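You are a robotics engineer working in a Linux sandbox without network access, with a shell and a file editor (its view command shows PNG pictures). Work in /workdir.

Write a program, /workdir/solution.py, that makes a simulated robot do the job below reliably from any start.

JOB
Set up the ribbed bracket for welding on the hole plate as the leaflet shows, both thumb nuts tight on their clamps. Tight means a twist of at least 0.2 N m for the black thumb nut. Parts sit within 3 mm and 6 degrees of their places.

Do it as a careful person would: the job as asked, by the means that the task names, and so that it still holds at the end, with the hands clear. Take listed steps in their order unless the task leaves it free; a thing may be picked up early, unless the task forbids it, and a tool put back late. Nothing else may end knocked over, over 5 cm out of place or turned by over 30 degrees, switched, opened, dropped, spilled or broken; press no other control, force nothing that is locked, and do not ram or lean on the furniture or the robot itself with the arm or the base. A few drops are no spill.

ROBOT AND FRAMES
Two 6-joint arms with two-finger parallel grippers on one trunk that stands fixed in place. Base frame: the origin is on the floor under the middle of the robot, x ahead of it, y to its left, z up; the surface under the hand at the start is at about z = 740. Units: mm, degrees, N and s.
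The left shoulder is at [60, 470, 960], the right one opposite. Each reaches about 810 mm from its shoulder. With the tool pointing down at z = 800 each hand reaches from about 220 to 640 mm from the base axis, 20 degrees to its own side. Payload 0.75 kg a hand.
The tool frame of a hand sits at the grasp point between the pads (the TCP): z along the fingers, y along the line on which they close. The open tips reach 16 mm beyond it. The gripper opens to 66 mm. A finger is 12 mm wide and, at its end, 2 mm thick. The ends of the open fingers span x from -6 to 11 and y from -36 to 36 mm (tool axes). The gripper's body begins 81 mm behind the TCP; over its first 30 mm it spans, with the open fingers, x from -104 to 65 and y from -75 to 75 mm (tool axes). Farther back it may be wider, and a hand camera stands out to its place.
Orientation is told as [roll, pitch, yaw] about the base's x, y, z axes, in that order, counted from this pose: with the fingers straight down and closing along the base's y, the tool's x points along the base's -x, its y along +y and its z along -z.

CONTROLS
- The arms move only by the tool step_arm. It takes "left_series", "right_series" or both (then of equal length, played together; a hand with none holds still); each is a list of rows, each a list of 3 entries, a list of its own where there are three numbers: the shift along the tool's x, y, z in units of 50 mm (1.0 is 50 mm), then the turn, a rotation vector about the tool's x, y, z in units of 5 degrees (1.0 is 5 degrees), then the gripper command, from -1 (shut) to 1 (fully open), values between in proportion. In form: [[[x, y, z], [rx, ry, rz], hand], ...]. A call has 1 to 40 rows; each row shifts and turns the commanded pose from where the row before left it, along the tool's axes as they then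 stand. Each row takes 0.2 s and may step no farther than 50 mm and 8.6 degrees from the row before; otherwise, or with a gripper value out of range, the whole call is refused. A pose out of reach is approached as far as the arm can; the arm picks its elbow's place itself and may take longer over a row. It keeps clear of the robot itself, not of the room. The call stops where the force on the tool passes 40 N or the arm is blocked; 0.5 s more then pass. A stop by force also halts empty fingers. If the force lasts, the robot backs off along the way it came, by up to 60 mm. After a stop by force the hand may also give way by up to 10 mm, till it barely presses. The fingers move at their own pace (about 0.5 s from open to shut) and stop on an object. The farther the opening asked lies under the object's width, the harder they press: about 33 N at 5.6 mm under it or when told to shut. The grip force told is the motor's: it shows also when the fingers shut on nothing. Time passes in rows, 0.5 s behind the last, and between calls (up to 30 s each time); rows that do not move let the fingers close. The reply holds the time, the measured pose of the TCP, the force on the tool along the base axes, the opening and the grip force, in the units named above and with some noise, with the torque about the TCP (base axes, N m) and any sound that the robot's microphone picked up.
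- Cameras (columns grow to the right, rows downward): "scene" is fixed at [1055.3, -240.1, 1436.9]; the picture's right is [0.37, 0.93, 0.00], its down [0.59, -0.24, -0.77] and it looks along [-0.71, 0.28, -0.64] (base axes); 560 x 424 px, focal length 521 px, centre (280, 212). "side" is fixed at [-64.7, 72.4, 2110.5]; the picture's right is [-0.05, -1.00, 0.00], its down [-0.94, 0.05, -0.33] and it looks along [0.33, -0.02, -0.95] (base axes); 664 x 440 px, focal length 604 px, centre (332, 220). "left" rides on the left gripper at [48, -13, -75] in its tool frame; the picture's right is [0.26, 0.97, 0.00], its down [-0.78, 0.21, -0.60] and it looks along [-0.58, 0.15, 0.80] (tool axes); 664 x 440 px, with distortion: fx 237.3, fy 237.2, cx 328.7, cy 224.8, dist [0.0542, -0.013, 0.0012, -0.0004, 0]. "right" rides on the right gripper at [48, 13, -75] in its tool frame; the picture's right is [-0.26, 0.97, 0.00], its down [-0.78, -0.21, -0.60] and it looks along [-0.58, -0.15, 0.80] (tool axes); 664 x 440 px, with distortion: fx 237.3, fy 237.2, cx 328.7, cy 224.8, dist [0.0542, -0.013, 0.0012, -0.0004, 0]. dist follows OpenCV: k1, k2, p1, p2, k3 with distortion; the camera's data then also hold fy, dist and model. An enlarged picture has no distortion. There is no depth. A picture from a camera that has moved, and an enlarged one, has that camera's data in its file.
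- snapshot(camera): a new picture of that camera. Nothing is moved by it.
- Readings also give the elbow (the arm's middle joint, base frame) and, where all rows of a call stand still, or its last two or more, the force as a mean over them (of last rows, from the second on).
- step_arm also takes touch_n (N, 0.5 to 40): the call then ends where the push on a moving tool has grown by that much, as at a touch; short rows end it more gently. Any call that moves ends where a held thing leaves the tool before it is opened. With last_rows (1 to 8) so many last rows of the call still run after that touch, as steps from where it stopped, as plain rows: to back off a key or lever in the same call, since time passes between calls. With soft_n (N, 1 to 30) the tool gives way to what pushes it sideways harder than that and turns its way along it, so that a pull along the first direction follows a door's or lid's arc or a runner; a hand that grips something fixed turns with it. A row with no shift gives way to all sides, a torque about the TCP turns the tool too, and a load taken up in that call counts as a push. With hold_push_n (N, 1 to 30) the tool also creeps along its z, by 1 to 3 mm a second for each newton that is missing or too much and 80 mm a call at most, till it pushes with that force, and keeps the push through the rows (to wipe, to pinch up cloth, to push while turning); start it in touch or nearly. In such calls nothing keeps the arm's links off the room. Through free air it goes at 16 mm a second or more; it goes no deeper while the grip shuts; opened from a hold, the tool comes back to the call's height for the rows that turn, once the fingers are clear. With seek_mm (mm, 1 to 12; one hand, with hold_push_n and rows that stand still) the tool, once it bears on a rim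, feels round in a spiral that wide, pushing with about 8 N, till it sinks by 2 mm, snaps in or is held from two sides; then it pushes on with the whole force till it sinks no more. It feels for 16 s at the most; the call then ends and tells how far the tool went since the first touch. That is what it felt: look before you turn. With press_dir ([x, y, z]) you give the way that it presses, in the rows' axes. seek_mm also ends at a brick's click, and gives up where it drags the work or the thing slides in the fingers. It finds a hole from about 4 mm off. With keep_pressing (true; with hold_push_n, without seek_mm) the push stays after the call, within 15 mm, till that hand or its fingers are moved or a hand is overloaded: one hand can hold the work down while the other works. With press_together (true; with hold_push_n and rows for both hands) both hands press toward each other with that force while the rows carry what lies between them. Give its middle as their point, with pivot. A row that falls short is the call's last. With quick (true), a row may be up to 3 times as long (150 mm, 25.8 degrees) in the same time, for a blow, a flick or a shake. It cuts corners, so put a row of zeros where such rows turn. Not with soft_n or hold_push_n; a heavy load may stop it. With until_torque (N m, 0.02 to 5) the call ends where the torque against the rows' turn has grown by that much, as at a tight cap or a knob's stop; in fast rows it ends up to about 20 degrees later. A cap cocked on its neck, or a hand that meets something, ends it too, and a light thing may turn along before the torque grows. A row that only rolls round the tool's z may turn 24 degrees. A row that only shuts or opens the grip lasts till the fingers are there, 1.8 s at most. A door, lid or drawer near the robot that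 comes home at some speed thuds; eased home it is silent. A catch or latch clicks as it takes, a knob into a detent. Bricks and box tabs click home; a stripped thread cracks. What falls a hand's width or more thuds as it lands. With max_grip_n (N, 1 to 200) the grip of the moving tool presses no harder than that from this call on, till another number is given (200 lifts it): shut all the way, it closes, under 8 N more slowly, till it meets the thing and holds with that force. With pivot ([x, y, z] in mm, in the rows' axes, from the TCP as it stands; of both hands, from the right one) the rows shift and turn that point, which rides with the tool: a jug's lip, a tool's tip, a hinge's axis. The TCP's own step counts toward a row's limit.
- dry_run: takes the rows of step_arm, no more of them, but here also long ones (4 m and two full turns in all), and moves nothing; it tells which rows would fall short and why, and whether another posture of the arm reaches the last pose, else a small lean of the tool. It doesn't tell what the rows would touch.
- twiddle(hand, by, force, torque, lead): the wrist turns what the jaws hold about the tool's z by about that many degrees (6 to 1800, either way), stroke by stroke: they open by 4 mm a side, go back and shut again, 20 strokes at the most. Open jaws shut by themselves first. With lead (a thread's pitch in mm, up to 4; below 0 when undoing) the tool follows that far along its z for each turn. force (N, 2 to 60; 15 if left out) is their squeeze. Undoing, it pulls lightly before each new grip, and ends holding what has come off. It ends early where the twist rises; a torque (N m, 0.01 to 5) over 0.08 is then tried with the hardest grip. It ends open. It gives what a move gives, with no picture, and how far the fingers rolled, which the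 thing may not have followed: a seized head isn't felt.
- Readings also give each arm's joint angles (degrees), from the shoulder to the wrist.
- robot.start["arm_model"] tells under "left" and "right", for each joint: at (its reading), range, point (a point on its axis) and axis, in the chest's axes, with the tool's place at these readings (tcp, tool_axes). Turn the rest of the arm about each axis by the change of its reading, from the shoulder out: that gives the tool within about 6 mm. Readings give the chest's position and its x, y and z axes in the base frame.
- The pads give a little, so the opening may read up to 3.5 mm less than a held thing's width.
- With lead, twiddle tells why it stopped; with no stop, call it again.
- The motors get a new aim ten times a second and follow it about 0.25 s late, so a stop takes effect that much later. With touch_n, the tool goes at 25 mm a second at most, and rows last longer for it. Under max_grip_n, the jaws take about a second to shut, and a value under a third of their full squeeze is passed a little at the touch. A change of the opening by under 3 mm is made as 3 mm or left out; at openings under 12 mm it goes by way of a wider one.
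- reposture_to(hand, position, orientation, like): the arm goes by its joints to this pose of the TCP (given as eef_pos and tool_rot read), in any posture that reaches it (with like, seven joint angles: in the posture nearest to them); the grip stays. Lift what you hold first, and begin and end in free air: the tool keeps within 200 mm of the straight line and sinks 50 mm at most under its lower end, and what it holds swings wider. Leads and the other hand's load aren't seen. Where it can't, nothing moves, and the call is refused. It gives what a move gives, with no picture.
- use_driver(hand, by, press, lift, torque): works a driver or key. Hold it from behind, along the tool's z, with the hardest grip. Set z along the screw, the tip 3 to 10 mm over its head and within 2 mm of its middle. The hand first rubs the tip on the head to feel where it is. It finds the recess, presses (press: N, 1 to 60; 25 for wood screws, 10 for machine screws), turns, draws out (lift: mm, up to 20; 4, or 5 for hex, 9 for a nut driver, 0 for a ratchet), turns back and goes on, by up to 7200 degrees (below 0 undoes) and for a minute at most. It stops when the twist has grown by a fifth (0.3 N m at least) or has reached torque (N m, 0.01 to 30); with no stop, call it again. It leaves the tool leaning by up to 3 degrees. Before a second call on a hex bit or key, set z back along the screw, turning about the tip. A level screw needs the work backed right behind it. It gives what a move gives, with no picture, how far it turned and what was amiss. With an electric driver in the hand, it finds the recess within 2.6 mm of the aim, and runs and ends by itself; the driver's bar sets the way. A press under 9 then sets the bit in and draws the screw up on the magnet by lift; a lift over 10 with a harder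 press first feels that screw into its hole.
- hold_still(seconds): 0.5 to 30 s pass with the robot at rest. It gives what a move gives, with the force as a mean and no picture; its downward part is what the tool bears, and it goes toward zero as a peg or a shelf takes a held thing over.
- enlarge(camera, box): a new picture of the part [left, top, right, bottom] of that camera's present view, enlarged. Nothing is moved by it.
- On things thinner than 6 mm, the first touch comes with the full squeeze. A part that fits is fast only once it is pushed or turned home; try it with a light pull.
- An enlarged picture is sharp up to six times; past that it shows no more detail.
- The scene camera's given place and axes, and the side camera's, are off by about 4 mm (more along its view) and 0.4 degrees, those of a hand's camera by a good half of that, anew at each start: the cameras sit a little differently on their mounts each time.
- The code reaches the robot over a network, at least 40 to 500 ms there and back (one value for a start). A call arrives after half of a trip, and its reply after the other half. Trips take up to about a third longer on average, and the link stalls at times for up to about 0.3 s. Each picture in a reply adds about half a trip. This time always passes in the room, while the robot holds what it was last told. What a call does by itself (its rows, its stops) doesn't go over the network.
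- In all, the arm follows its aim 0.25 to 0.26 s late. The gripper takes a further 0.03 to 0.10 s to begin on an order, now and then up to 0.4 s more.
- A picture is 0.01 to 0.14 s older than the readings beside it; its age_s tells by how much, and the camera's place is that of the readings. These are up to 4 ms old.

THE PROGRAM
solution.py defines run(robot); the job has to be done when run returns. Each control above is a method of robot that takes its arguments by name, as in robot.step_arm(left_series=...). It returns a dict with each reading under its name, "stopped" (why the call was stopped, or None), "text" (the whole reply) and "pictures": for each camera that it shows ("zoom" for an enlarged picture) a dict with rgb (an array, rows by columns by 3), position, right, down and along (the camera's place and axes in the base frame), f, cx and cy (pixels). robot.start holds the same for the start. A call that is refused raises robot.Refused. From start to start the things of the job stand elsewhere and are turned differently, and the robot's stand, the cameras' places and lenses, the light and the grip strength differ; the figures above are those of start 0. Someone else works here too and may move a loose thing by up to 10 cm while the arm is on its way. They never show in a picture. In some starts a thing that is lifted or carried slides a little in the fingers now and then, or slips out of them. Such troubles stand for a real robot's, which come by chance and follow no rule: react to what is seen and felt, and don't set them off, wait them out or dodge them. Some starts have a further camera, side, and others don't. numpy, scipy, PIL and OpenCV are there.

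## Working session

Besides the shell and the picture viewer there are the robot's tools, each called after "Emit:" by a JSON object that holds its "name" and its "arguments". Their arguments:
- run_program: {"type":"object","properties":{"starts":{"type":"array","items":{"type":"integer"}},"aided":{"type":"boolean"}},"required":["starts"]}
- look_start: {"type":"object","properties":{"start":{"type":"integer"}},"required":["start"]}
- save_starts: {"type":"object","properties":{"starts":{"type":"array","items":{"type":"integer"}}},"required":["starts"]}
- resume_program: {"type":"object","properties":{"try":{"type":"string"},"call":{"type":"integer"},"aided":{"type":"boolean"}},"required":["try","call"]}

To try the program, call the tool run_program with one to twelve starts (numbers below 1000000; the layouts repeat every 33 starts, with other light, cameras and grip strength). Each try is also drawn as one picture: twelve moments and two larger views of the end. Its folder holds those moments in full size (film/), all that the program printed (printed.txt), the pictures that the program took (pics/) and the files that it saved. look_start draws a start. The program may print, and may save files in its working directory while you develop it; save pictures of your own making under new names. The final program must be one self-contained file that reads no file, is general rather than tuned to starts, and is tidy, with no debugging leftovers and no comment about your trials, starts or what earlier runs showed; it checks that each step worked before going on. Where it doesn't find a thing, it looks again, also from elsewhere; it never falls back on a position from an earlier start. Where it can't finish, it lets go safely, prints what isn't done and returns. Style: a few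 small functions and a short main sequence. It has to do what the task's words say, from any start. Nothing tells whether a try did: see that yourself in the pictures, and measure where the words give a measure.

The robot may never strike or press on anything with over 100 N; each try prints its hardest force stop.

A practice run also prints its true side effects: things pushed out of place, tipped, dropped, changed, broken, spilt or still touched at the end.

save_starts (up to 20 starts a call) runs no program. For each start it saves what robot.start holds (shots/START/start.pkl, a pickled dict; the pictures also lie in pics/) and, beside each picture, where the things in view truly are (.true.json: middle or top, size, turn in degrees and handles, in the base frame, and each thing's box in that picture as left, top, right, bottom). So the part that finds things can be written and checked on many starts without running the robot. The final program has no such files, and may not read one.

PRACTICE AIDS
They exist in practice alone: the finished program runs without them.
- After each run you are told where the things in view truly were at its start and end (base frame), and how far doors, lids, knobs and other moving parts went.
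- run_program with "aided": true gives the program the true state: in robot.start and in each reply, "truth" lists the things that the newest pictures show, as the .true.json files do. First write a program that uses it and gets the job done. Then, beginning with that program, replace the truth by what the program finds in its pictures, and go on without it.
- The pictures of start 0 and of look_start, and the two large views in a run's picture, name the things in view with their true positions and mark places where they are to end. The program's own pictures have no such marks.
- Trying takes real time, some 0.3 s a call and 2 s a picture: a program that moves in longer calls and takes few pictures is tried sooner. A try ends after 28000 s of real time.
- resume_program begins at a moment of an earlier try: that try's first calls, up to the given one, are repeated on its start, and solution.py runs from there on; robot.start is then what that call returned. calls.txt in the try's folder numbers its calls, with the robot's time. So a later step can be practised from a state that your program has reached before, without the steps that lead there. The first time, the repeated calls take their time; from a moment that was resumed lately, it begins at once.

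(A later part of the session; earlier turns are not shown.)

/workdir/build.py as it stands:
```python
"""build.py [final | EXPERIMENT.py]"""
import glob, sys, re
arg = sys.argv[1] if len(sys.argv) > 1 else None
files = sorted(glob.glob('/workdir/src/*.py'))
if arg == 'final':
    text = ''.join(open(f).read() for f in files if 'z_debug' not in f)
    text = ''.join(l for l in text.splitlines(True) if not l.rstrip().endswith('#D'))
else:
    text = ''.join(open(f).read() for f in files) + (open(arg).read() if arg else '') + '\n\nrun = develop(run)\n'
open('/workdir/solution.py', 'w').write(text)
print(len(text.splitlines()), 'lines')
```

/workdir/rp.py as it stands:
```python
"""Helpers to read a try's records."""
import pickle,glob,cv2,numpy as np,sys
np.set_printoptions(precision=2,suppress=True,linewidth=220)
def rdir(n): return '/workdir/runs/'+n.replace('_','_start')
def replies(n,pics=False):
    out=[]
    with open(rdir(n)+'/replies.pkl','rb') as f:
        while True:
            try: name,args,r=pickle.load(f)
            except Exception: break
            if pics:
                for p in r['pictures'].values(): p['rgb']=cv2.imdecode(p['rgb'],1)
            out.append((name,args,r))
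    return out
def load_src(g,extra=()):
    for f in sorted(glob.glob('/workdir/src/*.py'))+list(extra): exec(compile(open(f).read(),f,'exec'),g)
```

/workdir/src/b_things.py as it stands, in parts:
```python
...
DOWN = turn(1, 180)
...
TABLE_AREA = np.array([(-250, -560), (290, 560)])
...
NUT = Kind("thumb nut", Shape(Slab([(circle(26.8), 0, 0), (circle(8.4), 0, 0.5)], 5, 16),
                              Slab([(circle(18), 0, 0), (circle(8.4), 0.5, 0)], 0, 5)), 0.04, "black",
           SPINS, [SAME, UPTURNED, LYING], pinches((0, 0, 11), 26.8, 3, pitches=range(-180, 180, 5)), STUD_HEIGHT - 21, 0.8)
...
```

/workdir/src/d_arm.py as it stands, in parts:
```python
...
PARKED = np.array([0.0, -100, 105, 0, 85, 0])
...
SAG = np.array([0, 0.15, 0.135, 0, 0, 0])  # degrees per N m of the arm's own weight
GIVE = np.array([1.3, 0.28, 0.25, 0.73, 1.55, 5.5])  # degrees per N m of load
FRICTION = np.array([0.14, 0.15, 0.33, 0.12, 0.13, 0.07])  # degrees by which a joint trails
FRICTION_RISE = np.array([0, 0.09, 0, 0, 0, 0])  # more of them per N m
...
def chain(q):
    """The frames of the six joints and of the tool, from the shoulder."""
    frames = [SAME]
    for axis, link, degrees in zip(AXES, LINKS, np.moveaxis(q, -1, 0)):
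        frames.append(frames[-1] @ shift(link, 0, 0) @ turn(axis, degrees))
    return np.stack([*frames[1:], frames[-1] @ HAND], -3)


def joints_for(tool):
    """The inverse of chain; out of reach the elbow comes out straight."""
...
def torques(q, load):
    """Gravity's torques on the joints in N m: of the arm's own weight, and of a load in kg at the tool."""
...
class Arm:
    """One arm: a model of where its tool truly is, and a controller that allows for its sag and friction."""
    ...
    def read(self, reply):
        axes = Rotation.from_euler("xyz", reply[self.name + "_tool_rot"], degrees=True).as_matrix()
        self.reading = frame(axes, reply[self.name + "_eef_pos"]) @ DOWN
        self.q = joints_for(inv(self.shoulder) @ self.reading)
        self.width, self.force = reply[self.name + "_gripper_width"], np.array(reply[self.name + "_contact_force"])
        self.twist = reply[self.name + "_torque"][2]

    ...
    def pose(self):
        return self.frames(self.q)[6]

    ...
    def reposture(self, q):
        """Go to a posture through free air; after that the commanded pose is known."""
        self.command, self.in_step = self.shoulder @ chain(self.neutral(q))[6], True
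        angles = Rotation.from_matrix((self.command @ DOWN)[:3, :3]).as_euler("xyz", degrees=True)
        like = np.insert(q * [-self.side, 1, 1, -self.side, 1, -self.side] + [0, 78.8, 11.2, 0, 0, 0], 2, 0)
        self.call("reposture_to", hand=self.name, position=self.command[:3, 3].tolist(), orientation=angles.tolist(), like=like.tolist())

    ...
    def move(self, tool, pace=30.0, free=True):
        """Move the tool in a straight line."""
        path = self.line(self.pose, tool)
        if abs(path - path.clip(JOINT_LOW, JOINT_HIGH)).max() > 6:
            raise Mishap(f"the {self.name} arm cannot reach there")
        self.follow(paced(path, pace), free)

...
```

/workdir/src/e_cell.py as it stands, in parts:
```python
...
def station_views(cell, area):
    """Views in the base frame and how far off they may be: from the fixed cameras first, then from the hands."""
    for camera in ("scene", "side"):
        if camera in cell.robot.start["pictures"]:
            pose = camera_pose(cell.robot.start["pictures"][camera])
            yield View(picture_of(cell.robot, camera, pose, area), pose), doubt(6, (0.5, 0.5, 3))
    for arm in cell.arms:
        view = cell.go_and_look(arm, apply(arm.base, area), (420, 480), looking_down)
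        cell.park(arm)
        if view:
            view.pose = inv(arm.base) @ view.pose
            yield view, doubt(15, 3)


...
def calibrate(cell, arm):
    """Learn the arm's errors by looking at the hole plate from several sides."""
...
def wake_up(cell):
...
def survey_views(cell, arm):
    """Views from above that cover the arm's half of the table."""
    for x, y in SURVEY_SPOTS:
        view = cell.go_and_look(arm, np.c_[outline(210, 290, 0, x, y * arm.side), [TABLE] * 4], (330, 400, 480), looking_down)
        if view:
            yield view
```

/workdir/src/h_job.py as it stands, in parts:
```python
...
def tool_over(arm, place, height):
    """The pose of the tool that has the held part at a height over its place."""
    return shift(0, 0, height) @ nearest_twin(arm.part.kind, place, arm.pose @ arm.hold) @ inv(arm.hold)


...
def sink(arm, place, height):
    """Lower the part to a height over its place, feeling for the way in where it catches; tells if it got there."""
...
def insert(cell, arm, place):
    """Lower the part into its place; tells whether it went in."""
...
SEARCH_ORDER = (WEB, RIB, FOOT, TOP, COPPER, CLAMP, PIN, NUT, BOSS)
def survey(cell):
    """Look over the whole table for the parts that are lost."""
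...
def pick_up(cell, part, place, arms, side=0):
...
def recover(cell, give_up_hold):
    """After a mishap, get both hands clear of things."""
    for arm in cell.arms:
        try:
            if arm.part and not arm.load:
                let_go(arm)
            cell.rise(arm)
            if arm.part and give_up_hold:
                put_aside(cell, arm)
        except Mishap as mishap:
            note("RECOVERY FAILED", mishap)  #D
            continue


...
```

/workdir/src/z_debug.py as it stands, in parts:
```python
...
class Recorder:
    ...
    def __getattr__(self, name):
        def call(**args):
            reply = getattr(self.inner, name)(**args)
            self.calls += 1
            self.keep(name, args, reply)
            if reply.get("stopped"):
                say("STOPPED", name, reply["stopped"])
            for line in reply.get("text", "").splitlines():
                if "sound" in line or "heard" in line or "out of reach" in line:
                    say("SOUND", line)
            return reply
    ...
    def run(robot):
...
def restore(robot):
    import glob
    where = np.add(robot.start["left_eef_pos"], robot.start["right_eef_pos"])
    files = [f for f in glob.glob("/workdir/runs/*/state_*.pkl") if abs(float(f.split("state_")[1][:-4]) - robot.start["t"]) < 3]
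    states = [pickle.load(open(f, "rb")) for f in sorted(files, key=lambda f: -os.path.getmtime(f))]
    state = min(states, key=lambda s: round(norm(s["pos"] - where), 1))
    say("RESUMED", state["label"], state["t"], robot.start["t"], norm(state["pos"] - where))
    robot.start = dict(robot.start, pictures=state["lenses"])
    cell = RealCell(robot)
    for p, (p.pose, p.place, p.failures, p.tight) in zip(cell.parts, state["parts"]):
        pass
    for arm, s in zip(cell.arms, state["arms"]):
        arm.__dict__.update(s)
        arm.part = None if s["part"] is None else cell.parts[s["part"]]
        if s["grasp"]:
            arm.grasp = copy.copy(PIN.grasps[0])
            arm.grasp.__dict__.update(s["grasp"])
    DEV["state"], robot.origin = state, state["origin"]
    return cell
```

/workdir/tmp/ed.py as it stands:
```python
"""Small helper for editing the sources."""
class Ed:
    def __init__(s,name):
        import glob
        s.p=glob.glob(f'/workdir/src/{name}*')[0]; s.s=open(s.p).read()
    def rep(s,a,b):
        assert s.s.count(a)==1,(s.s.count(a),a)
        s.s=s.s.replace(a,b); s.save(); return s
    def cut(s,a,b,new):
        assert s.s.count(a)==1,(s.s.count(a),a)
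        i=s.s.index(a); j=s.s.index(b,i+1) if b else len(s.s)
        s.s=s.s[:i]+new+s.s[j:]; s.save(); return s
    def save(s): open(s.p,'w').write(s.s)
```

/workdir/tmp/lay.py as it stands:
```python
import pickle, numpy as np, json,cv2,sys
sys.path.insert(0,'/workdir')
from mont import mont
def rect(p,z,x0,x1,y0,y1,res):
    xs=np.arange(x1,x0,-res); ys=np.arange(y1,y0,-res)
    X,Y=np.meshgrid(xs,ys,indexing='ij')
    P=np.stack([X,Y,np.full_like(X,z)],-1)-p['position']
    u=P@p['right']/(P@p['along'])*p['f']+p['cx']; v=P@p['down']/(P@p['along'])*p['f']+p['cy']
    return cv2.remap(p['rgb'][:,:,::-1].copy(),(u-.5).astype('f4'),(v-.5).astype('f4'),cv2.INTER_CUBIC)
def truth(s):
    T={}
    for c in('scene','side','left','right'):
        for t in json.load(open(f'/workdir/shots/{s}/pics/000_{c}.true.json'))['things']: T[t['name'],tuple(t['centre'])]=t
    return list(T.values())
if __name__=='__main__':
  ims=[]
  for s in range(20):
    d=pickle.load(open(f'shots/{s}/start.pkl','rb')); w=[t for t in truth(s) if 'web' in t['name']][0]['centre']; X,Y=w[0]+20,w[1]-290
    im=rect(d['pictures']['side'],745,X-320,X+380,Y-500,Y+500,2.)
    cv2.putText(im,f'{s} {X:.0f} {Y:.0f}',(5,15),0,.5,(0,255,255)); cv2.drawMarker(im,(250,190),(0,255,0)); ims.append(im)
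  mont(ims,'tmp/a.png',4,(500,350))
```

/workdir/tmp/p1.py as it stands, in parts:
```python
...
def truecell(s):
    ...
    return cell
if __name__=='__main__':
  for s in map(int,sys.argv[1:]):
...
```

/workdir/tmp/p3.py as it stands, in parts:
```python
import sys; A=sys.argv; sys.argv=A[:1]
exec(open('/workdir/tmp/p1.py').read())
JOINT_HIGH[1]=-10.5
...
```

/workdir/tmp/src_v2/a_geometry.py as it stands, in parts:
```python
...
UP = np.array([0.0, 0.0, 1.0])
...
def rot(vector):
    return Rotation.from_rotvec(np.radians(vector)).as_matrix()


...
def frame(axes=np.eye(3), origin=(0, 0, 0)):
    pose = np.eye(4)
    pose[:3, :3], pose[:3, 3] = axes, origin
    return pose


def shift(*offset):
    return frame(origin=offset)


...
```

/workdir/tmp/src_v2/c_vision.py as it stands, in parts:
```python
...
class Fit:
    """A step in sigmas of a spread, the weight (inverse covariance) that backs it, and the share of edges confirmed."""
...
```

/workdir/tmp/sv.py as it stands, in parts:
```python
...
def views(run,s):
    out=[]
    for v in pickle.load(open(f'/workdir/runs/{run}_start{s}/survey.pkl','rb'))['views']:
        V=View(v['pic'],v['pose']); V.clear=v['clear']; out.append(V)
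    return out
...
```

```bash
cd /workdir; df -h . | tail -1; du -sh runs; cat tmp/sv.py; cat > tmp/mock.py <<'EOF'
"""Runs the job on a mock robot with perfect sight, to catch plain errors. mock.py START [MISHAP_RATE]"""
import os,sys
os.environ['OMP_NUM_THREADS']='1'
exec(open('/workdir/tmp/p1.py').read().split("if __name__")[0])
VERB=int(os.environ.get('V',0))
def note(what,*a):
    if what in ('plan','leg','MISHAP','GAVE UP','RECOVERY FAILED','nut','early','drag') or VERB: print(f'{ROBOT.t:.0f}',what,*[np.round(x,1) if isinstance(x,(float,np.ndarray)) else x for x in a if not isinstance(x,(list,Fit,View))])
def trace(*a): pass
def truth(k): return ''
def checkpoint(*a): pass
class Mock:
    Refused=KeyError
    def __init__(s,start):
        s.start=start; s.t=0; s.cmd={}; s.q={}; s.w={'left':66,'right':66}; s.target={}; s.cell=None; s.turned=0
        for n,side in (('left',1),('right',-1)):
            s.q[n]=PARKED.copy(); s.cmd[n]=shift(60,470*side,960)@chain(PARKED)[6]
    def go(s,n):
        arm=[a for a in s.cell.arms if a.name==n][0]
        o=joints_for(inv(arm.shoulder)@s.cmd[n]); own,load=torques(o,arm.load)
        bal=o+SAG*own+GIVE*load; fr=FRICTION+FRICTION_RISE*abs(own+load)
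        s.q[n]=s.q[n].clip(bal-fr,bal+fr)
        s.short|= o[1]>-8.8 or o[2]<1
    def reply(s):
        r=dict(t=s.t,stopped=None,text='out of reach' if s.short else '')
        for n,side in (('left',1),('right',-1)):
            p=shift(60,470*side,960)@chain(s.q[n])[6]
            r[n+'_tool_rot']=Rotation.from_matrix((p@DOWN)[:3,:3]).as_euler('xyz',degrees=True); r[n+'_eef_pos']=p[:3,3]
            r[n+'_gripper_width']=s.w[n]; r[n+'_contact_force']=[0,0,0]; r[n+'_torque']=[0,0,0]
        return r
    def step_arm(s,**k):
        s.short=False
        (key,rows),=[(a,b) for a,b in k.items() if a.endswith('series')]; n=key[:-7]
        assert 1<=len(rows)<=40
        for a,b,g in rows:
            assert norm(a)<=1 and norm(b)<=8.6/5 and -1<=g<=1
            s.cmd[n]=s.cmd[n]@frame(rot(np.array(b)*5),np.array(a)*50); s.go(n); s.t+=.2
        s.w[n]=max(33*(g+1),s.target.get(n,0)-1.2) if g<-0.99 else 33*(g+1); s.t+=.8
        return s.reply()
    def reposture_to(s,hand,position,orientation,like):
        s.short=False
        s.cmd[hand]=frame(Rotation.from_euler('xyz',orientation,degrees=True).as_matrix(),position)@DOWN; s.go(hand); s.t+=2
        return s.reply()
class FakeView:
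    def __init__(s,pose): s.pose=pose
rng=np.random.default_rng(0); RATE=float(sys.argv[2]) if len(sys.argv)>2 else 0
def fit(view,bodies,about,spread,others=()):
    return Fit(about,spread,score=0.9 if rng.random()>RATE else 0.1,count=200)
Cell.look=lambda s,arm,points: FakeView(arm.pose@arm.mount)
Arm.register=lambda *a,**k: True
def identify(cell,kind,views,area,apart,hints=()):
    for p in cell.parts:
        if p.kind is kind and p.pose is None: p.pose=p.last_pose
real_take=take_hold
def take_hold(cell,arm,part,grasp,tool):
    ROBOT.target[arm.name]=grasp.width; real_take(cell,arm,part,grasp,tool)
real_look=look_at_place
def look_at_place(cell,arm,part,place):
    real_look(cell,arm,part,place)
    if part.kind is NUT: part.pose=part.pose.copy(); part.pose[2,3]=max(21,part.pose[2,3]-2)
TIGHT_LAG=-5
RealCell=Cell
for s in sys.argv[1].split(','):
    cell=truecell(int(s)); ROBOT=Mock(cell.robot.start); ROBOT.cell=cell; ROBOT.short=False
    cell.robot=ROBOT
    for a in cell.arms: a.robot=ROBOT; a.read(ROBOT.reply())
    for a in cell.arms: a.reposture(PARKED)
    prepare=lambda cell: None
    Cell=lambda robot: cell
    t=time.process_time(); run(ROBOT); Cell=RealCell
    print('START',s,'sim time',round(ROBOT.t),'cpu',round(time.process_time()-t),'left',[p.kind.name for p in cell.parts if p.place is None])
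EOF
python3 tmp/mock.py 4 2>&1 | cut -c1-200
```

```text
/dev/vda        252G  2.7G   79G   4% /
838M	runs
import sys; sys.path.insert(0,'/workdir'); sys.path.insert(0,'/workdir/tmp')
from rp import *
from lay import truth
load_src(globals())
NAMES={'copper backing plate':COPPER,'bracket foot plate':FOOT,'bracket top plate':TOP,'bracket web':WEB,'bracket rib':RIB,'locating pin':PIN,'weld boss':BOSS,'strap clamp':CLAMP,'black thumb nut':NUT}
def things(s):
    T=truth(s); w=[t for t in T if 'web' in t['name']][0]['centre']; O=np.array([w[0]+20,w[1]-290,765])
    return O,[(NAMES[t['name']],np.array(t['centre'])-O,t['yaw'],t['tilt']) for t in T]
def views(run,s):
    out=[]
    for v in pickle.load(open(f'/workdir/runs/{run}_start{s}/survey.pkl','rb'))['views']:
        V=View(v['pic'],v['pose']); V.clear=v['clear']; out.append(V)
    return out
STARTS=[0,1,3,5,7,8,9,10,12,14]
Traceback (most recent call last):
  File "/workdir/tmp/mock.py", line 63, in <module>
    cell=truecell(int(s)); ROBOT=Mock(cell.robot.start); ROBOT.cell=cell; ROBOT.short=False
  File "<string>", line 5, in truecell
  File "<string>", line 7, in things
IndexError: list index out of range
```

```bash
cd /workdir; sed -i 's/^def truth(k): return .*/real_truth=truth\ndef truth(k): return real_truth(k) if isinstance(k,int) else ""/' tmp/mock.py; python3 tmp/mock.py 4 2>&1 | cut -c1-200
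```

```text
Traceback (most recent call last):
  File "/workdir/tmp/mock.py", line 64, in <module>
    cell=truecell(int(s)); ROBOT=Mock(cell.robot.start); ROBOT.cell=cell; ROBOT.short=False
  File "<string>", line 5, in truecell
  File "<string>", line 7, in things
  File "/workdir/tmp/mock.py", line 10, in truth
    def truth(k): return real_truth(k) if isinstance(k,int) else ""
                         ~~~~~~~~~~^^^
  File "/workdir/src/z_debug.py", line 51, in truth
    key = kind.name.split()[0 if "plate" in kind.name else -1]
          ^^^^^^^^^
AttributeError: 'int' object has no attribute 'name'
```

```bash
cd /workdir; python3 - <<'EOF'
s=open('tmp/sv.py').read()
s=s.replace("from lay import truth\n","from lay import truth as layout\n").replace("T=truth(s)","T=layout(s)").replace("load_src(globals())\n","load_src(globals())\nCell,install,prepare=RealCell,real_install,real_prepare\n")
open('tmp/sv.py','w').write(s)
s=open('tmp/mock.py').read()
s=s.replace('real_truth=truth\ndef truth(k): return real_truth(k) if isinstance(k,int) else ""','def truth(k): return ""')
open('tmp/mock.py','w').write(s)
EOF
python3 tmp/mock.py 4 2>&1 | cut -c1-200
```

```text
4 plan locating pin 0.2 ('right', 'fit', array([ 0.,  0., 40.]), 16, 10, 10)
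16 leg locating pin 0.1 fit
58 MISHAP the locating pin does not go in 
61 leg locating pin 0.1 fit
101 MISHAP the locating pin does not go in 
115 plan locating pin 0.5 ('right', 'fit', array([ 0.,  0., 40.]), 16, 0, 0)
129 leg locating pin 0.3 fit
172 MISHAP the locating pin does not go in 
175 leg locating pin 0.3 fit
215 MISHAP the locating pin does not go in 
229 plan locating pin 0.8 ('right', 'fit', array([ 0.,  0., 40.]), 16, 0, 0)
238 leg locating pin 0.3 fit
280 MISHAP the locating pin does not go in 
Stopped, as a locating pin could not be fitted: the locating pin does not go in. Not fitted: locating pin, locating pin, copper plate, foot plate, strap clamp, strap clamp, thumb nut, thumb nut, web, 
280 GAVE UP a locating pin could not be fitted: the locating pin does not go in
START 4 sim time 301 cpu 6 left ['locating pin', 'locating pin', 'copper plate', 'foot plate', 'strap clamp', 'strap clamp', 'thumb nut', 'thumb nut', 'web', 'rib', 'rib', 'rib', 'rib', 'top plate', '
```

```bash
cd /workdir; python3 - <<'EOF'
s=open('tmp/mock.py').read()
s=s.replace("TIGHT_LAG=-5\n","TIGHT_LAG=-5\nreal_sink=sink\ndef sink(arm,place,height):\n    ok=real_sink(arm,place,height); arm.move(tool_over(arm,place,height),6,free=False); return ok\n")
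open('tmp/mock.py','w').write(s)
EOF
python3 tmp/mock.py 4 2>&1 | cut -c1-200;  python3 tmp/mock.py 8 0.08 2>&1 | cut -c1-160 | tail -50
```

```text
4 plan locating pin 0.2 ('right', 'fit', array([ 0.,  0., 40.]), 16, 10, 10)
16 leg locating pin 0.1 fit
37 plan locating pin 1.6 ('left', 'fit', array([ 0.,  0., 40.]), 16, 30, 30)
52 leg locating pin 0.9 fit
73 plan copper plate 1.6 ('right', 'fit', array([0., 0., 2.]), 56, 20, 20)
90 leg copper plate 0.8 fit
111 plan foot plate 1.4 ('right', 'fit', array([7. , 0. , 2.5]), 56, 20, 20)
122 leg foot plate 0.5 fit
142 plan strap clamp 6.1 ('left', 'set down', array([ 6. ,  0. , 15.5]), 24, 5, 1)
159 leg strap clamp 6.1 set down
172 plan strap clamp 0.1 ('right', 'fit', array([ 6. ,  0. , 15.5]), 24, 1, 10)
189 leg strap clamp 0.1 fit
211 plan strap clamp 3.6 ('left', 'fit', array([ 6. ,  0. , 15.5]), 24, 19, 30)
226 leg strap clamp 1.2 fit
250 plan thumb nut 0.0 ('right', 'fit', array([ 0.,  0., 11.]), 26.8, 0, 0)
265 leg thumb nut 0.0 fit
273 nut 2.3 66 47 [-0.3  0.1 -5.3  0.   0.1  0. ]
356 plan thumb nut 1.8 ('left', 'fit', array([ 0.,  0., 11.]), 26.8, 30, 30)
374 leg thumb nut 0.7 fit
381 nut 2.1 23 6 [-0.3  0.3 -5.5  0.1  0.1 -0. ]
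424 plan web 9.3 ('left', 'hand over', array([30.,  0., 37.]), 4, 20, 20)
438 leg web 8.0 hand over
442 plan web 1.7 ('right', 'fit', array([30.,  0., 37.]), 4, 20, 20)
460 leg web 0.3 fit
474 plan rib 10.0 ('left', 'hand over', array([13.,  0., 39.]), 4, 30, 30)
492 leg rib 8.9 hand over
503 plan rib 2.1 ('right', 'fit', array([13.,  0., 39.]), 4, 30, 30)
522 leg rib 1.0 fit
558 plan rib 10.0 ('left', 'hand over', array([13.,  0., 39.]), 4, 30, 30)
579 leg rib 8.9 hand over
590 plan rib 2.1 ('right', 'fit', array([13.,  0., 39.]), 4, 30, 30)
609 leg rib 1.0 fit
646 plan rib 10.1 ('left', 'hand over', array([13.,  0., 39.]), 4, 30, 30)
666 leg rib 8.9 hand over
677 plan rib 2.1 ('right', 'fit', array([13.,  0., 39.]), 4, 30, 30)
696 leg rib 1.0 fit
734 plan rib 8.0 ('left', 'fit', array([13.,  0., 39.]), 4, 50, 50)
755 leg rib 4.2 fit
785 plan top plate 1.2 ('right', 'fit', array([0., 0., 3.]), 56, 25, 25)
804 leg top plate 0.7 fit
817 plan weld boss 0.2 ('right', 'fit', array([0., 0., 8.]), 22, 10, 10)
828 leg weld boss 0.1 fit
846 plan weld boss 1.6 ('right', 'fit', array([0., 0., 8.]), 22, 25, 25)
856 leg weld boss 1.2 fit
START 4 sim time 877 cpu 13 left []
101 MISHAP no hand can take the copper plate 
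113 plan copper plate 2.4 ('left', 'fit', array([0., 0., 2.]), 56, 25, 25)
130 leg copper plate 1.0 fit
150 plan foot plate 11.8 ('right', 'hand over', array([14. ,  0. ,  2.5]), 56, 30, 30)
166 leg foot plate 9.6 hand over
170 plan foot plate inf None
170 MISHAP no hand can take the foot plate 
173 leg foot plate 9.6 hand over
174 plan foot plate inf None
174 MISHAP no hand can take the foot plate 
186 plan foot plate 2.3 ('left', 'fit', array([7. , 0. , 2.5]), 56, 30, 30)
203 leg foot plate 0.8 fit
222 plan strap clamp 1.2 ('right', 'fit', array([ 6. ,  0. , 15.5]), 24, 19, 30)
238 leg strap clamp 0.9 fit
258 plan strap clamp 0.1 ('left', 'fit', array([ 6. ,  0. , 15.5]), 24, 1, 10)
273 leg strap clamp 0.1 fit
297 plan thumb nut 1.1 ('right', 'fit', array([ 0.,  0., 11.]), 26.8, 25, 25)
313 leg thumb nut 0.5 fit
322 nut 2.0 23 4 [-0.4 -0.2 -5.6 -0.1  0.1  0. ]
328 MISHAP the thumb nut is not to be seen in its place 
343 plan thumb nut 1.9 ('right', 'fit', array([ 0.,  0., 11.]), 26.8, 25, 25)
357 nut 2.3 23 4 [-0.2 -0.  -5.3 -0.   0.   0. ]
400 plan thumb nut 0.0 ('left', 'fit', array([ 0.,  0., 11.]), 26.8, 0, 0)
419 leg thumb nut 0.0 fit
433 nut 2.3 67 9 [-0.1  0.2 -5.3  0.   0.   0. ]
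522 plan web 1.2 ('left', 'fit', array([ 0.,  0., 35.]), 4, 25, 25)
534 leg web 0.7 fit
551 plan rib 2.8 ('left', 'fit', array([13.,  0., 39.]), 4, 30, 30)
568 leg rib 1.3 fit
601 plan rib 1.8 ('left', 'fit', array([-13.,   0.,  39.]), 4, 25, 25)
615 leg rib 0.6 fit
647 plan rib 1.9 ('left', 'fit', array([-13.,   0.,  39.]), 4, 25, 25)
658 leg rib 0.6 fit
691 plan rib 1.8 ('left', 'fit', array([-13.,   0.,  39.]), 4, 15, 15)
701 leg rib 1.2 fit
734 plan top plate 15.9 ('right', 'hand over', array([7., 0., 3.]), 56, 35, 35)
750 leg top plate 9.9 hand over
754 plan top plate inf None
754 MISHAP no hand can take the top plate 
757 leg top plate 9.9 hand over
758 plan top plate inf None
758 MISHAP no hand can take the top plate 
770 plan top plate 6.4 ('left', 'fit', array([0., 0., 3.]), 56, 30, 30)
787 leg top plate 0.8 fit
802 MISHAP the top plate is not to be seen in its place 
814 plan weld boss 1.7 ('left', 'fit', array([0., 0., 8.]), 22, 30, 30)
825 leg weld boss 1.1 fit
842 plan weld boss 0.2 ('left', 'fit', array([0., 0., 8.]), 22, 10, 10)
852 leg weld boss 0.1 fit
START 8 sim time 873 cpu 27 left []
```

```bash
cd /workdir; python3 - <<'EOF'
import sys; sys.path.insert(0,'/workdir/tmp')
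from ed import Ed
h=Ed('h')
h.rep("pick_up(cell, part, place, [arm.other], side=1)","pick_up(cell, part, place, [arm.other], side=-np.sign(inv(arm.hold)[0, 3]))")
h.rep("PITCH = 1.25\n","")
EOF
python3 tmp/mock.py 8 2>&1 | cut -c1-160 | grep -v "leg.*fit"; python3 build.py
```

```text
4 plan locating pin 1.6 ('left', 'fit', array([ 0.,  0., 40.]), 16, 30, 30)
38 plan locating pin 1.5 ('left', 'fit', array([ 0.,  0., 40.]), 16, 30, 30)
72 plan copper plate 12.4 ('right', 'hand over', array([14.,  0.,  2.]), 56, 30, 30)
89 leg copper plate 10.3 hand over
92 plan copper plate 3.5 ('left', 'fit', array([14.,  0.,  2.]), 56, 30, 30)
131 plan foot plate 11.8 ('right', 'hand over', array([14. ,  0. ,  2.5]), 56, 30, 30)
147 leg foot plate 9.6 hand over
151 plan foot plate 2.9 ('left', 'fit', array([14. ,  0. ,  2.5]), 56, 30, 30)
188 plan strap clamp 1.2 ('right', 'fit', array([ 6. ,  0. , 15.5]), 24, 19, 30)
225 plan strap clamp 0.1 ('left', 'fit', array([ 6. ,  0. , 15.5]), 24, 1, 10)
264 plan thumb nut 1.1 ('right', 'fit', array([ 0.,  0., 11.]), 26.8, 25, 25)
288 nut 2.0 23 4 [-0.4 -0.2 -5.6 -0.1  0.1  0. ]
332 plan thumb nut 0.0 ('left', 'fit', array([ 0.,  0., 11.]), 26.8, 0, 0)
364 nut 2.3 67 9 [-0.1  0.2 -5.3  0.   0.   0. ]
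453 plan web 1.2 ('left', 'fit', array([ 0.,  0., 35.]), 4, 25, 25)
483 plan rib 2.8 ('left', 'fit', array([13.,  0., 39.]), 4, 30, 30)
533 plan rib 1.8 ('left', 'fit', array([-13.,   0.,  39.]), 4, 25, 25)
579 plan rib 1.9 ('left', 'fit', array([-13.,   0.,  39.]), 4, 25, 25)
622 plan rib 1.8 ('left', 'fit', array([-13.,   0.,  39.]), 4, 15, 15)
666 plan top plate 15.9 ('right', 'hand over', array([7., 0., 3.]), 56, 35, 35)
681 leg top plate 9.9 hand over
686 plan top plate 2.9 ('left', 'fit', array([14.,  0.,  3.]), 56, 30, 30)
719 plan weld boss 1.7 ('left', 'fit', array([0., 0., 8.]), 22, 30, 30)
751 plan weld boss 0.2 ('left', 'fit', array([0., 0., 8.]), 22, 10, 10)
START 8 sim time 782 cpu 19 left []
1888 lines
```

Emit:
{"name": "run_program", "arguments": {"starts": [3,4,5,6,7,8,9,10,12,16,17,18], "aided": true}}

```text
start 3: the simulator could not run this start; take another

start 4: the simulator could not run this start; take another

start 5: the simulator could not run this start; take another

start 6: the simulator could not run this start; take another

start 7: the simulator could not run this start; take another

start 8: the simulator could not run this start; take another

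start 9: the simulator could not run this start; take another

start 10: the simulator could not run this start; take another

start 12: the simulator could not run this start; take another

start 16: the simulator could not run this start; take another

start 17: the simulator could not run this start; take another

start 18: the simulator could not run this start; take another
```

```bash
cd /workdir; ls runs | tail -20; free -m; for d in runs/02[3-9]*; do echo $d $(ls $d | tr '\n' ' '); tail -n 3 $d/log.txt | cut -c1-200; done
```

```text
021_start0
021_start33
021_start66
021_start99
022_start0
022_start33
022_start66
022_start99
023_start10
023_start12
023_start16
023_start17
023_start18
023_start3
023_start4
023_start5
023_start6
023_start7
023_start8
023_start9
               total        used        free      shared  buff/cache   available
Mem:            3984         352        3554          13         298        3631
Swap:              0           0           0
runs/023_start10 log.txt ov pics printed.txt replies.pkl solution.py state_114.5.pkl trace.pkl
[58 t114 cpu472] found [('locating pin', [-186.0, 369.0, 3.0]), ('locating pin', [-151.0, -19.0, -0.0]), ('copper plate', [-106.0, -309.0, -14.0]), ('foot plate', [-27.0, -310.0, -12.0]), ('strap clam
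[58 t114 cpu472] CHECKPOINT locating pin call 58
[58 t114 cpu472] plan locating pin 0.17 ('right', 'fit', array([ 0.,  0., 40.]), 16, 10, 10)
runs/023_start12 log.txt ov pics printed.txt replies.pkl solution.py state_128.8.pkl trace.pkl
[59 t129 cpu472] found [('locating pin', [-110.0, 307.0, 3.0]), ('locating pin', [-184.0, 392.0, 0.0]), ('copper plate', [-118.0, -307.0, -14.0]), ('foot plate', [-8.0, -342.0, -13.0]), ('strap clamp'
[59 t129 cpu472] CHECKPOINT locating pin call 59
[59 t129 cpu472] plan locating pin 2.08 ('left', 'fit', array([ 0.,  0., 40.]), 16, 30, 30)
runs/023_start16 log.txt ov pics printed.txt replies.pkl solution.py state_110.1.pkl trace.pkl
[56 t110 cpu468] found [('locating pin', [134.0, 322.0, 2.0]), ('locating pin', [82.0, 468.0, -1.0]), ('copper plate', [-94.0, -310.0, -11.0]), ('foot plate', [-15.0, -310.0, -11.0]), ('strap clamp', 
[56 t110 cpu468] CHECKPOINT locating pin call 56
[56 t110 cpu468] plan locating pin 1.54 ('left', 'fit', array([ 0.,  0., 40.]), 16, 30, 30)
runs/023_start17 log.txt ov pics printed.txt replies.pkl solution.py state_117.9.pkl trace.pkl
[56 t118 cpu452] found [('locating pin', [-95.0, 46.0, 1.0]), ('locating pin', [-199.0, 138.0, 0.0]), ('copper plate', [-90.0, -276.0, -12.0]), ('foot plate', [-14.0, -309.0, -12.0]), ('strap clamp', 
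[56 t118 cpu452] CHECKPOINT locating pin call 56
[56 t118 cpu452] plan locating pin 0.48 ('right', 'fit', array([ 0.,  0., 40.]), 16, 10, 10)
runs/023_start18 log.txt ov pics printed.txt replies.pkl solution.py state_134.1.pkl trace.pkl
[57 t134 cpu459] found [('locating pin', [192.0, 421.0, 2.0]), ('locating pin', [-190.0, 118.0, 1.0]), ('copper plate', [-101.0, -277.0, -13.0]), ('foot plate', [-15.0, -310.0, -14.0]), ('strap clamp'
[57 t134 cpu459] CHECKPOINT locating pin call 57
[57 t134 cpu459] plan locating pin 0.65 ('left', 'fit', array([ 0.,  0., 40.]), 16, 20, 20)
runs/023_start3 log.txt ov pics printed.txt replies.pkl solution.py state_114.4.pkl trace.pkl
[58 t114 cpu473] found [('locating pin', [132.0, 460.0, 2.0]), ('locating pin', [-227.0, 251.0, 2.0]), ('copper plate', [-160.0, -339.0, -11.0]), ('foot plate', [-8.0, -276.0, -12.0]), ('strap clamp',
[58 t114 cpu473] CHECKPOINT locating pin call 58
[58 t114 cpu473] plan locating pin 1.76 ('left', 'fit', array([ 0.,  0., 40.]), 16, 30, 30)
runs/023_start4 log.txt ov pics printed.txt replies.pkl solution.py state_111.5.pkl trace.pkl
[57 t112 cpu477] found [('locating pin', [-89.0, 256.0, -0.0]), ('locating pin', [-202.0, 88.0, 0.0]), ('copper plate', [-110.0, -308.0, -11.0]), ('foot plate', [-20.0, -277.0, -12.0]), ('strap clamp'
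[57 t112 cpu477] CHECKPOINT locating pin call 57
[57 t112 cpu477] plan locating pin 0.16 ('right', 'fit', array([ 0.,  0., 40.]), 16, 10, 10)
runs/023_start5 log.txt ov pics printed.txt replies.pkl solution.py state_137.6.pkl trace.pkl
[58 t138 cpu465] found [('locating pin', [193.0, 274.0, 2.0]), ('locating pin', [62.0, 444.0, 2.0]), ('copper plate', [-104.0, -309.0, -12.0]), ('foot plate', [-14.0, -308.0, -12.0]), ('strap clamp', 
[58 t138 cpu465] CHECKPOINT locating pin call 58
[58 t138 cpu465] plan locating pin 2.89 ('left', 'fit', array([ 0.,  0., 40.]), 16, 20, 20)
runs/023_start6 log.txt ov pics printed.txt replies.pkl solution.py state_112.3.pkl trace.pkl
[74 t164 cpu33] inserted locating pin 0.66 0.95 0.00
[79 t169 cpu56] register left #24 score 0.78 n612 [-0.07  0.23  0.11 -0.01 -0.06  0.03]
[79 t169 cpu153] confirm locating pin #25 score 0.81 n118 [-0.11  0.39  0.87  0.08 -0.01 -0.  ]
runs/023_start7 log.txt ov pics printed.txt replies.pkl solution.py state_122.6.pkl trace.pkl
[57 t123 cpu455] found [('locating pin', [80.0, 133.0, 2.0]), ('locating pin', [-91.0, 171.0, 1.0]), ('copper plate', [-105.0, -310.0, -13.0]), ('foot plate', [-16.0, -280.0, -12.0]), ('strap clamp', 
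[57 t123 cpu455] CHECKPOINT locating pin call 57
[57 t123 cpu455] plan locating pin 0.64 ('left', 'fit', array([ 0.,  0., 40.]), 16, 10, 10)
runs/023_start8 log.txt ov pics printed.txt replies.pkl solution.py state_110.6.pkl trace.pkl
[57 t111 cpu480] found [('locating pin', [184.0, 391.0, 0.0]), ('locating pin', [-89.0, 285.0, 1.0]), ('copper plate', [-137.0, -306.0, -12.0]), ('foot plate', [-27.0, -311.0, -11.0]), ('strap clamp',
[57 t111 cpu480] CHECKPOINT locating pin call 57
[57 t111 cpu480] plan locating pin 1.71 ('left', 'fit', array([ 0.,  0., 40.]), 16, 30, 30)
runs/023_start9 log.txt ov pics printed.txt replies.pkl solution.py state_109.0.pkl trace.pkl
[58 t109 cpu463] found [('locating pin', [-202.0, 264.0, 1.0]), ('locating pin', [145.0, 44.0, 0.0]), ('copper plate', [-147.0, -278.0, -14.0]), ('foot plate', [-12.0, -313.0, -13.0]), ('strap clamp',
[58 t109 cpu463] CHECKPOINT locating pin call 58
[58 t109 cpu463] plan locating pin 0.66 ('left', 'fit', array([ 0.,  0., 40.]), 16, 20, 20)
```

```bash
cd /workdir; ps aux --sort=-rss | head -5 | cut -c1-200; cut -c1-170 runs/023_start6/log.txt | grep -v option | tail -42; cat tmp/f1.py
```

```text
USER       PID %CPU %MEM    VSZ   RSS TTY      STAT START   TIME COMMAND
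root         1  0.4  0.3  66032 13764 ?        S<Ll Dec24   1:08 /process_api --firecracker-init --addr 0.0.0.0:2024 --max-ws-buffer-size 32768 --block-local-connections --log-vsock-port 5002 --contro
agent    11223  0.0  0.1   7112  4232 ?        R    03:03   0:00 ps aux --sort=-rss
agent      444  0.0  0.0   6076  3548 ?        Ss   Dec24   0:00 bash /dev/fd/3
[2 t2 cpu1] fingertips left #1 score 0.90 n184 [ 0.71 -1.1   2.13  0.03  0.17  0.31]
[4 t4 cpu1] fingertips right #2 score 0.85 n184 [-0.12 -0.35 -1.05 -0.08  0.07  0.22]
[5 t4 cpu2] station  #3 score 0.75 n1200 [-2.47  4.92 -1.13 -0.09  0.02  0.16]
[7 t8 cpu2] register left #4 score 0.65 n1200 [-11.49  -5.55  -5.76  -1.15   3.62   0.57]
[9 t13 cpu2] register left #5 score 0.68 n1200 [-0.14  0.21  0.28 -0.11  0.53  0.06]
[11 t17 cpu3] register left #6 score 0.71 n1200 [ 2.01 -1.47  2.17 -0.26 -0.28  0.08]
[14 t27 cpu3] register left #7 score 0.76 n1200 [-0.21 -0.49  0.26 -0.16  0.2  -0.11]
[16 t31 cpu3] register left #8 score 0.76 n1089 [-0.19  0.46 -0.01  0.01  0.07 -0.12]
[18 t35 cpu4] register left #9 score 0.74 n948 [-0.07 -0.08 -0.23  0.    0.16 -0.04]
[21 t44 cpu4] register right #10 score 0.64 n1200 [11.12  3.65 -6.89 -0.57 -2.48  2.32]
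[23 t47 cpu4] register right #11 score 0.67 n1200 [ 0.31 -2.69 -1.25  0.14  0.06 -0.1 ]
[25 t50 cpu5] register right #12 score 0.68 n1200 [ 1.04 -1.79 -0.62 -0.23  0.09 -0.06]
[27 t59 cpu5] register right #13 score 0.72 n1200 [ 0.23  1.9  -0.43 -0.17 -0.12  0.33]
[29 t63 cpu5] register right #14 score 0.68 n1125 [ 0.19 -0.84 -0.24 -0.11 -0.16 -0.19]
[31 t67 cpu6] register right #15 score 0.66 n946 [-0.37 -0.06  0.23  0.13  0.1   0.13]
[57 t112 cpu31] found [('locating pin', [147.0, 391.0, 0.0]), ('locating pin', [-49.0, 162.0, 1.0]), ('copper plate', [-105.0, -310.0, -13.0]), ('foot plate', [-2.0, -306
[57 t112 cpu31] CHECKPOINT locating pin call 57
[57 t112 cpu32] plan locating pin 0.44 ('left', 'fit', array([ 0.,  0., 40.]), 16, 10, 10)
[60 t143 cpu32] close locating pin #16 score 0.89 n176 [-0.11 -0.12  0.06 -0.01 -0.19 -0.  ]
[60 t143 cpu32] settle left 3 5.17 [ -1.5   -0.23 -20.69  -0.26  -0.34   0.15]
[61 t146 cpu32] settle left 2 0.24 [ 0.21 -0.25  0.05 -0.11 -0.03  0.04]
[61 t146 cpu32] settle left 3 15.27 [  0.21  -0.25 -22.9   -0.11  -0.03   0.04]
[62 t148 cpu32] settle left 2 0.48 [ 0.57 -0.48 -0.32  0.02  0.06  0.11]
[63 t148 cpu32] gripped left 14.80 16 [-0.47  0.58  0.22 -0.02 -0.05 -0.31]
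[65 t150 cpu32] held locating pin #17 score 0.83 n119 [ 0.2   0.15  0.07 -0.83  0.12  0.07]
[65 t150 cpu32] leg locating pin 0.30 fit
[67 t155 cpu32] register left #18 score 0.79 n527 [ 0.12  0.3  -1.22  0.13  0.04  0.02]
[67 t155 cpu32] held locating pin #19 score 0.83 n115 [-0.27  0.37  0.58 -0.04 -0.17  0.01]
[67 t155 cpu32] settle left 3 4.96 [ -0.68  -0.6  -12.32   0.49   0.31  -0.  ]
[68 t157 cpu32] settle left 2 0.97 [-0.91  0.42 -1.35  0.28  0.29  0.03]
[69 t157 cpu32] register left #20 score 0.77 n480 [-0.06  0.12 -0.52  0.02 -0.01  0.01]
[69 t157 cpu32] held locating pin #21 score 0.84 n113 [-0.08  0.11  0.21 -0.05 -0.04 -0.04]
[69 t157 cpu32] settle left 3 1.00 [-0.89  0.43 -2.05  0.35  0.33  0.  ]
[70 t159 cpu32] settle left 2 0.55 [-0.51  0.1  -1.33  0.23  0.14  0.  ]
[71 t160 cpu32] sink locating pin 20.00 0 16.44 [-0.29  0.59 -0.   -0.03  0.11 -0.  ]
[72 t162 cpu32] sink locating pin 10.00 0 7.88 [-0.15  0.57 -0.    0.09  0.09 -0.  ]
[73 t164 cpu32] sink locating pin 0.00 0 0.88 [-0.04 -0.26  0.   -0.08 -0.   -0.  ]
[74 t164 cpu33] register left #22 score 0.76 n353 [ 0.09 -0.35 -0.02 -0.    0.02  0.01]
[74 t164 cpu33] held locating pin #23 score 0.86 n61 [-0.09  0.04 -0.02  0.51  0.22 -0.02]
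[74 t164 cpu33] inserted locating pin 0.66 0.95 0.00
[79 t169 cpu56] register left #24 score 0.78 n612 [-0.07  0.23  0.11 -0.01 -0.06  0.03]
[79 t169 cpu153] confirm locating pin #25 score 0.81 n118 [-0.11  0.39  0.87  0.08 -0.01 -0.  ]
exec(open('/workdir/tmp/sv.py').read())
import time
run=sys.argv[1]
for s in map(int,sys.argv[2:]):
    O,T=things(s); V=views(run,s); d=pickle.load(open(f'/workdir/runs/{run}_start{s}/survey.pkl','rb'))
    class R: start=pickle.load(open(f'/workdir/shots/{s}/start.pkl','rb'))
    cell=Cell(R); cell.arms[0].base=d['bases'][0]
    print('start',s)
    for kind in (WEB,RIB,FOOT,TOP,COPPER,CLAMP,PIN,NUT,BOSS):
        opts=[]
        def note(w,*a): opts.append(a)
        t=time.process_time(); identify(cell,kind,V,TABLE_AREA,True); st=any(p.kind is kind and p.pose is None for p in cell.parts); identify(cell,kind,V,TABLE_AREA,False); t=time.process_time()-t
        tr=np.array([c for k,c,_,_ in T if k is kind]); out=[]
        for p in cell.parts:
            if p.kind is kind:
                if p.pose is None: out.append('LOST'); continue
                c=apply(p.pose,(kind.shape.corners.min(0)+kind.shape.corners.max(0))/2); e=c-tr[norm(tr-c,axis=1).argmin()]
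                sc=[o[1] for o in opts if norm(o[2]-p.middle)<.01][0]
                out.append(f"{sc:.2f} {e.round(1)} t{angle(p.pose[:3,2],UP):.0f}")
        false=[o[1] for o in opts if norm(tr-o[2],axis=1).min()>15]
        print(f'  {kind.name[:8]:8} {t:.1f}s'+'*'*st,' | '.join(out),'false %.2f'%max(false+[0]))
```

```bash
cd /workdir; cat > tmp/replay.py <<'EOF'
"""replay.py RUN_START: replays a try up to the survey, saves its views."""
exec(open('/workdir/tmp/sv.py').read())
import resource
def rss(): return resource.getrusage(resource.RUSAGE_SELF).ru_maxrss//1024
print('loaded',rss())
def note(*a): pass
def trace(*a): pass
class Replay:
    Refused=KeyError
    def __init__(s,n):
        s.r=replies(n); s.i=0; s.start=s.dec(s.r[0][2])
    def dec(s,r): return dict(r,pictures={k:dict(p,rgb=cv2.imdecode(p['rgb'],1)) for k,p in r['pictures'].items()})
    def enlarge(s,**k):
        s.i+=1
        while s.r[s.i][0]!='enlarge': s.i+=1
        return s.dec(s.r[s.i][2])
    def step_arm(s,**k):
        if s.r[s.i+1][0]!='enlarge': s.i+=1
        return s.r[s.i][2]
    reposture_to=step_arm
for n in sys.argv[1:]:
    R=Replay(n); cell=Cell(R); wake_up(cell)
    for arm in cell.arms: calibrate(cell,arm)
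    print('calibrated',rss())
    V=[v for arm in cell.arms for v in survey_views(cell,arm)]
    print(n,len(V),'views',rss(),R.i)
    pickle.dump(dict(bases=[a.base for a in cell.arms],views=[dict(pic=dict(rgb=v.rgb,f=v.f,cx=v.centre[0]+.5,cy=v.centre[1]+.5),pose=v.pose,clear=v.clear) for v in V]),open(rdir(n)+'/survey.pkl','wb'))
    if len(sys.argv)==2:
        for kind in SEARCH_ORDER: identify(cell,kind,V,TABLE_AREA,True); print(kind.name,rss())
EOF
export OMP_NUM_THREADS=1; time python3 tmp/replay.py 023_6
```

```text
loaded 125
calibrated 216
023_6 12 views 243 57
web 243
rib 250
foot plate 346
top plate 360
copper plate 373
strap clamp 376
locating pin 386
thumb nut 386
weld boss 386
real	0m21.546s
user	0m21.021s
sys	0m0.444s
```

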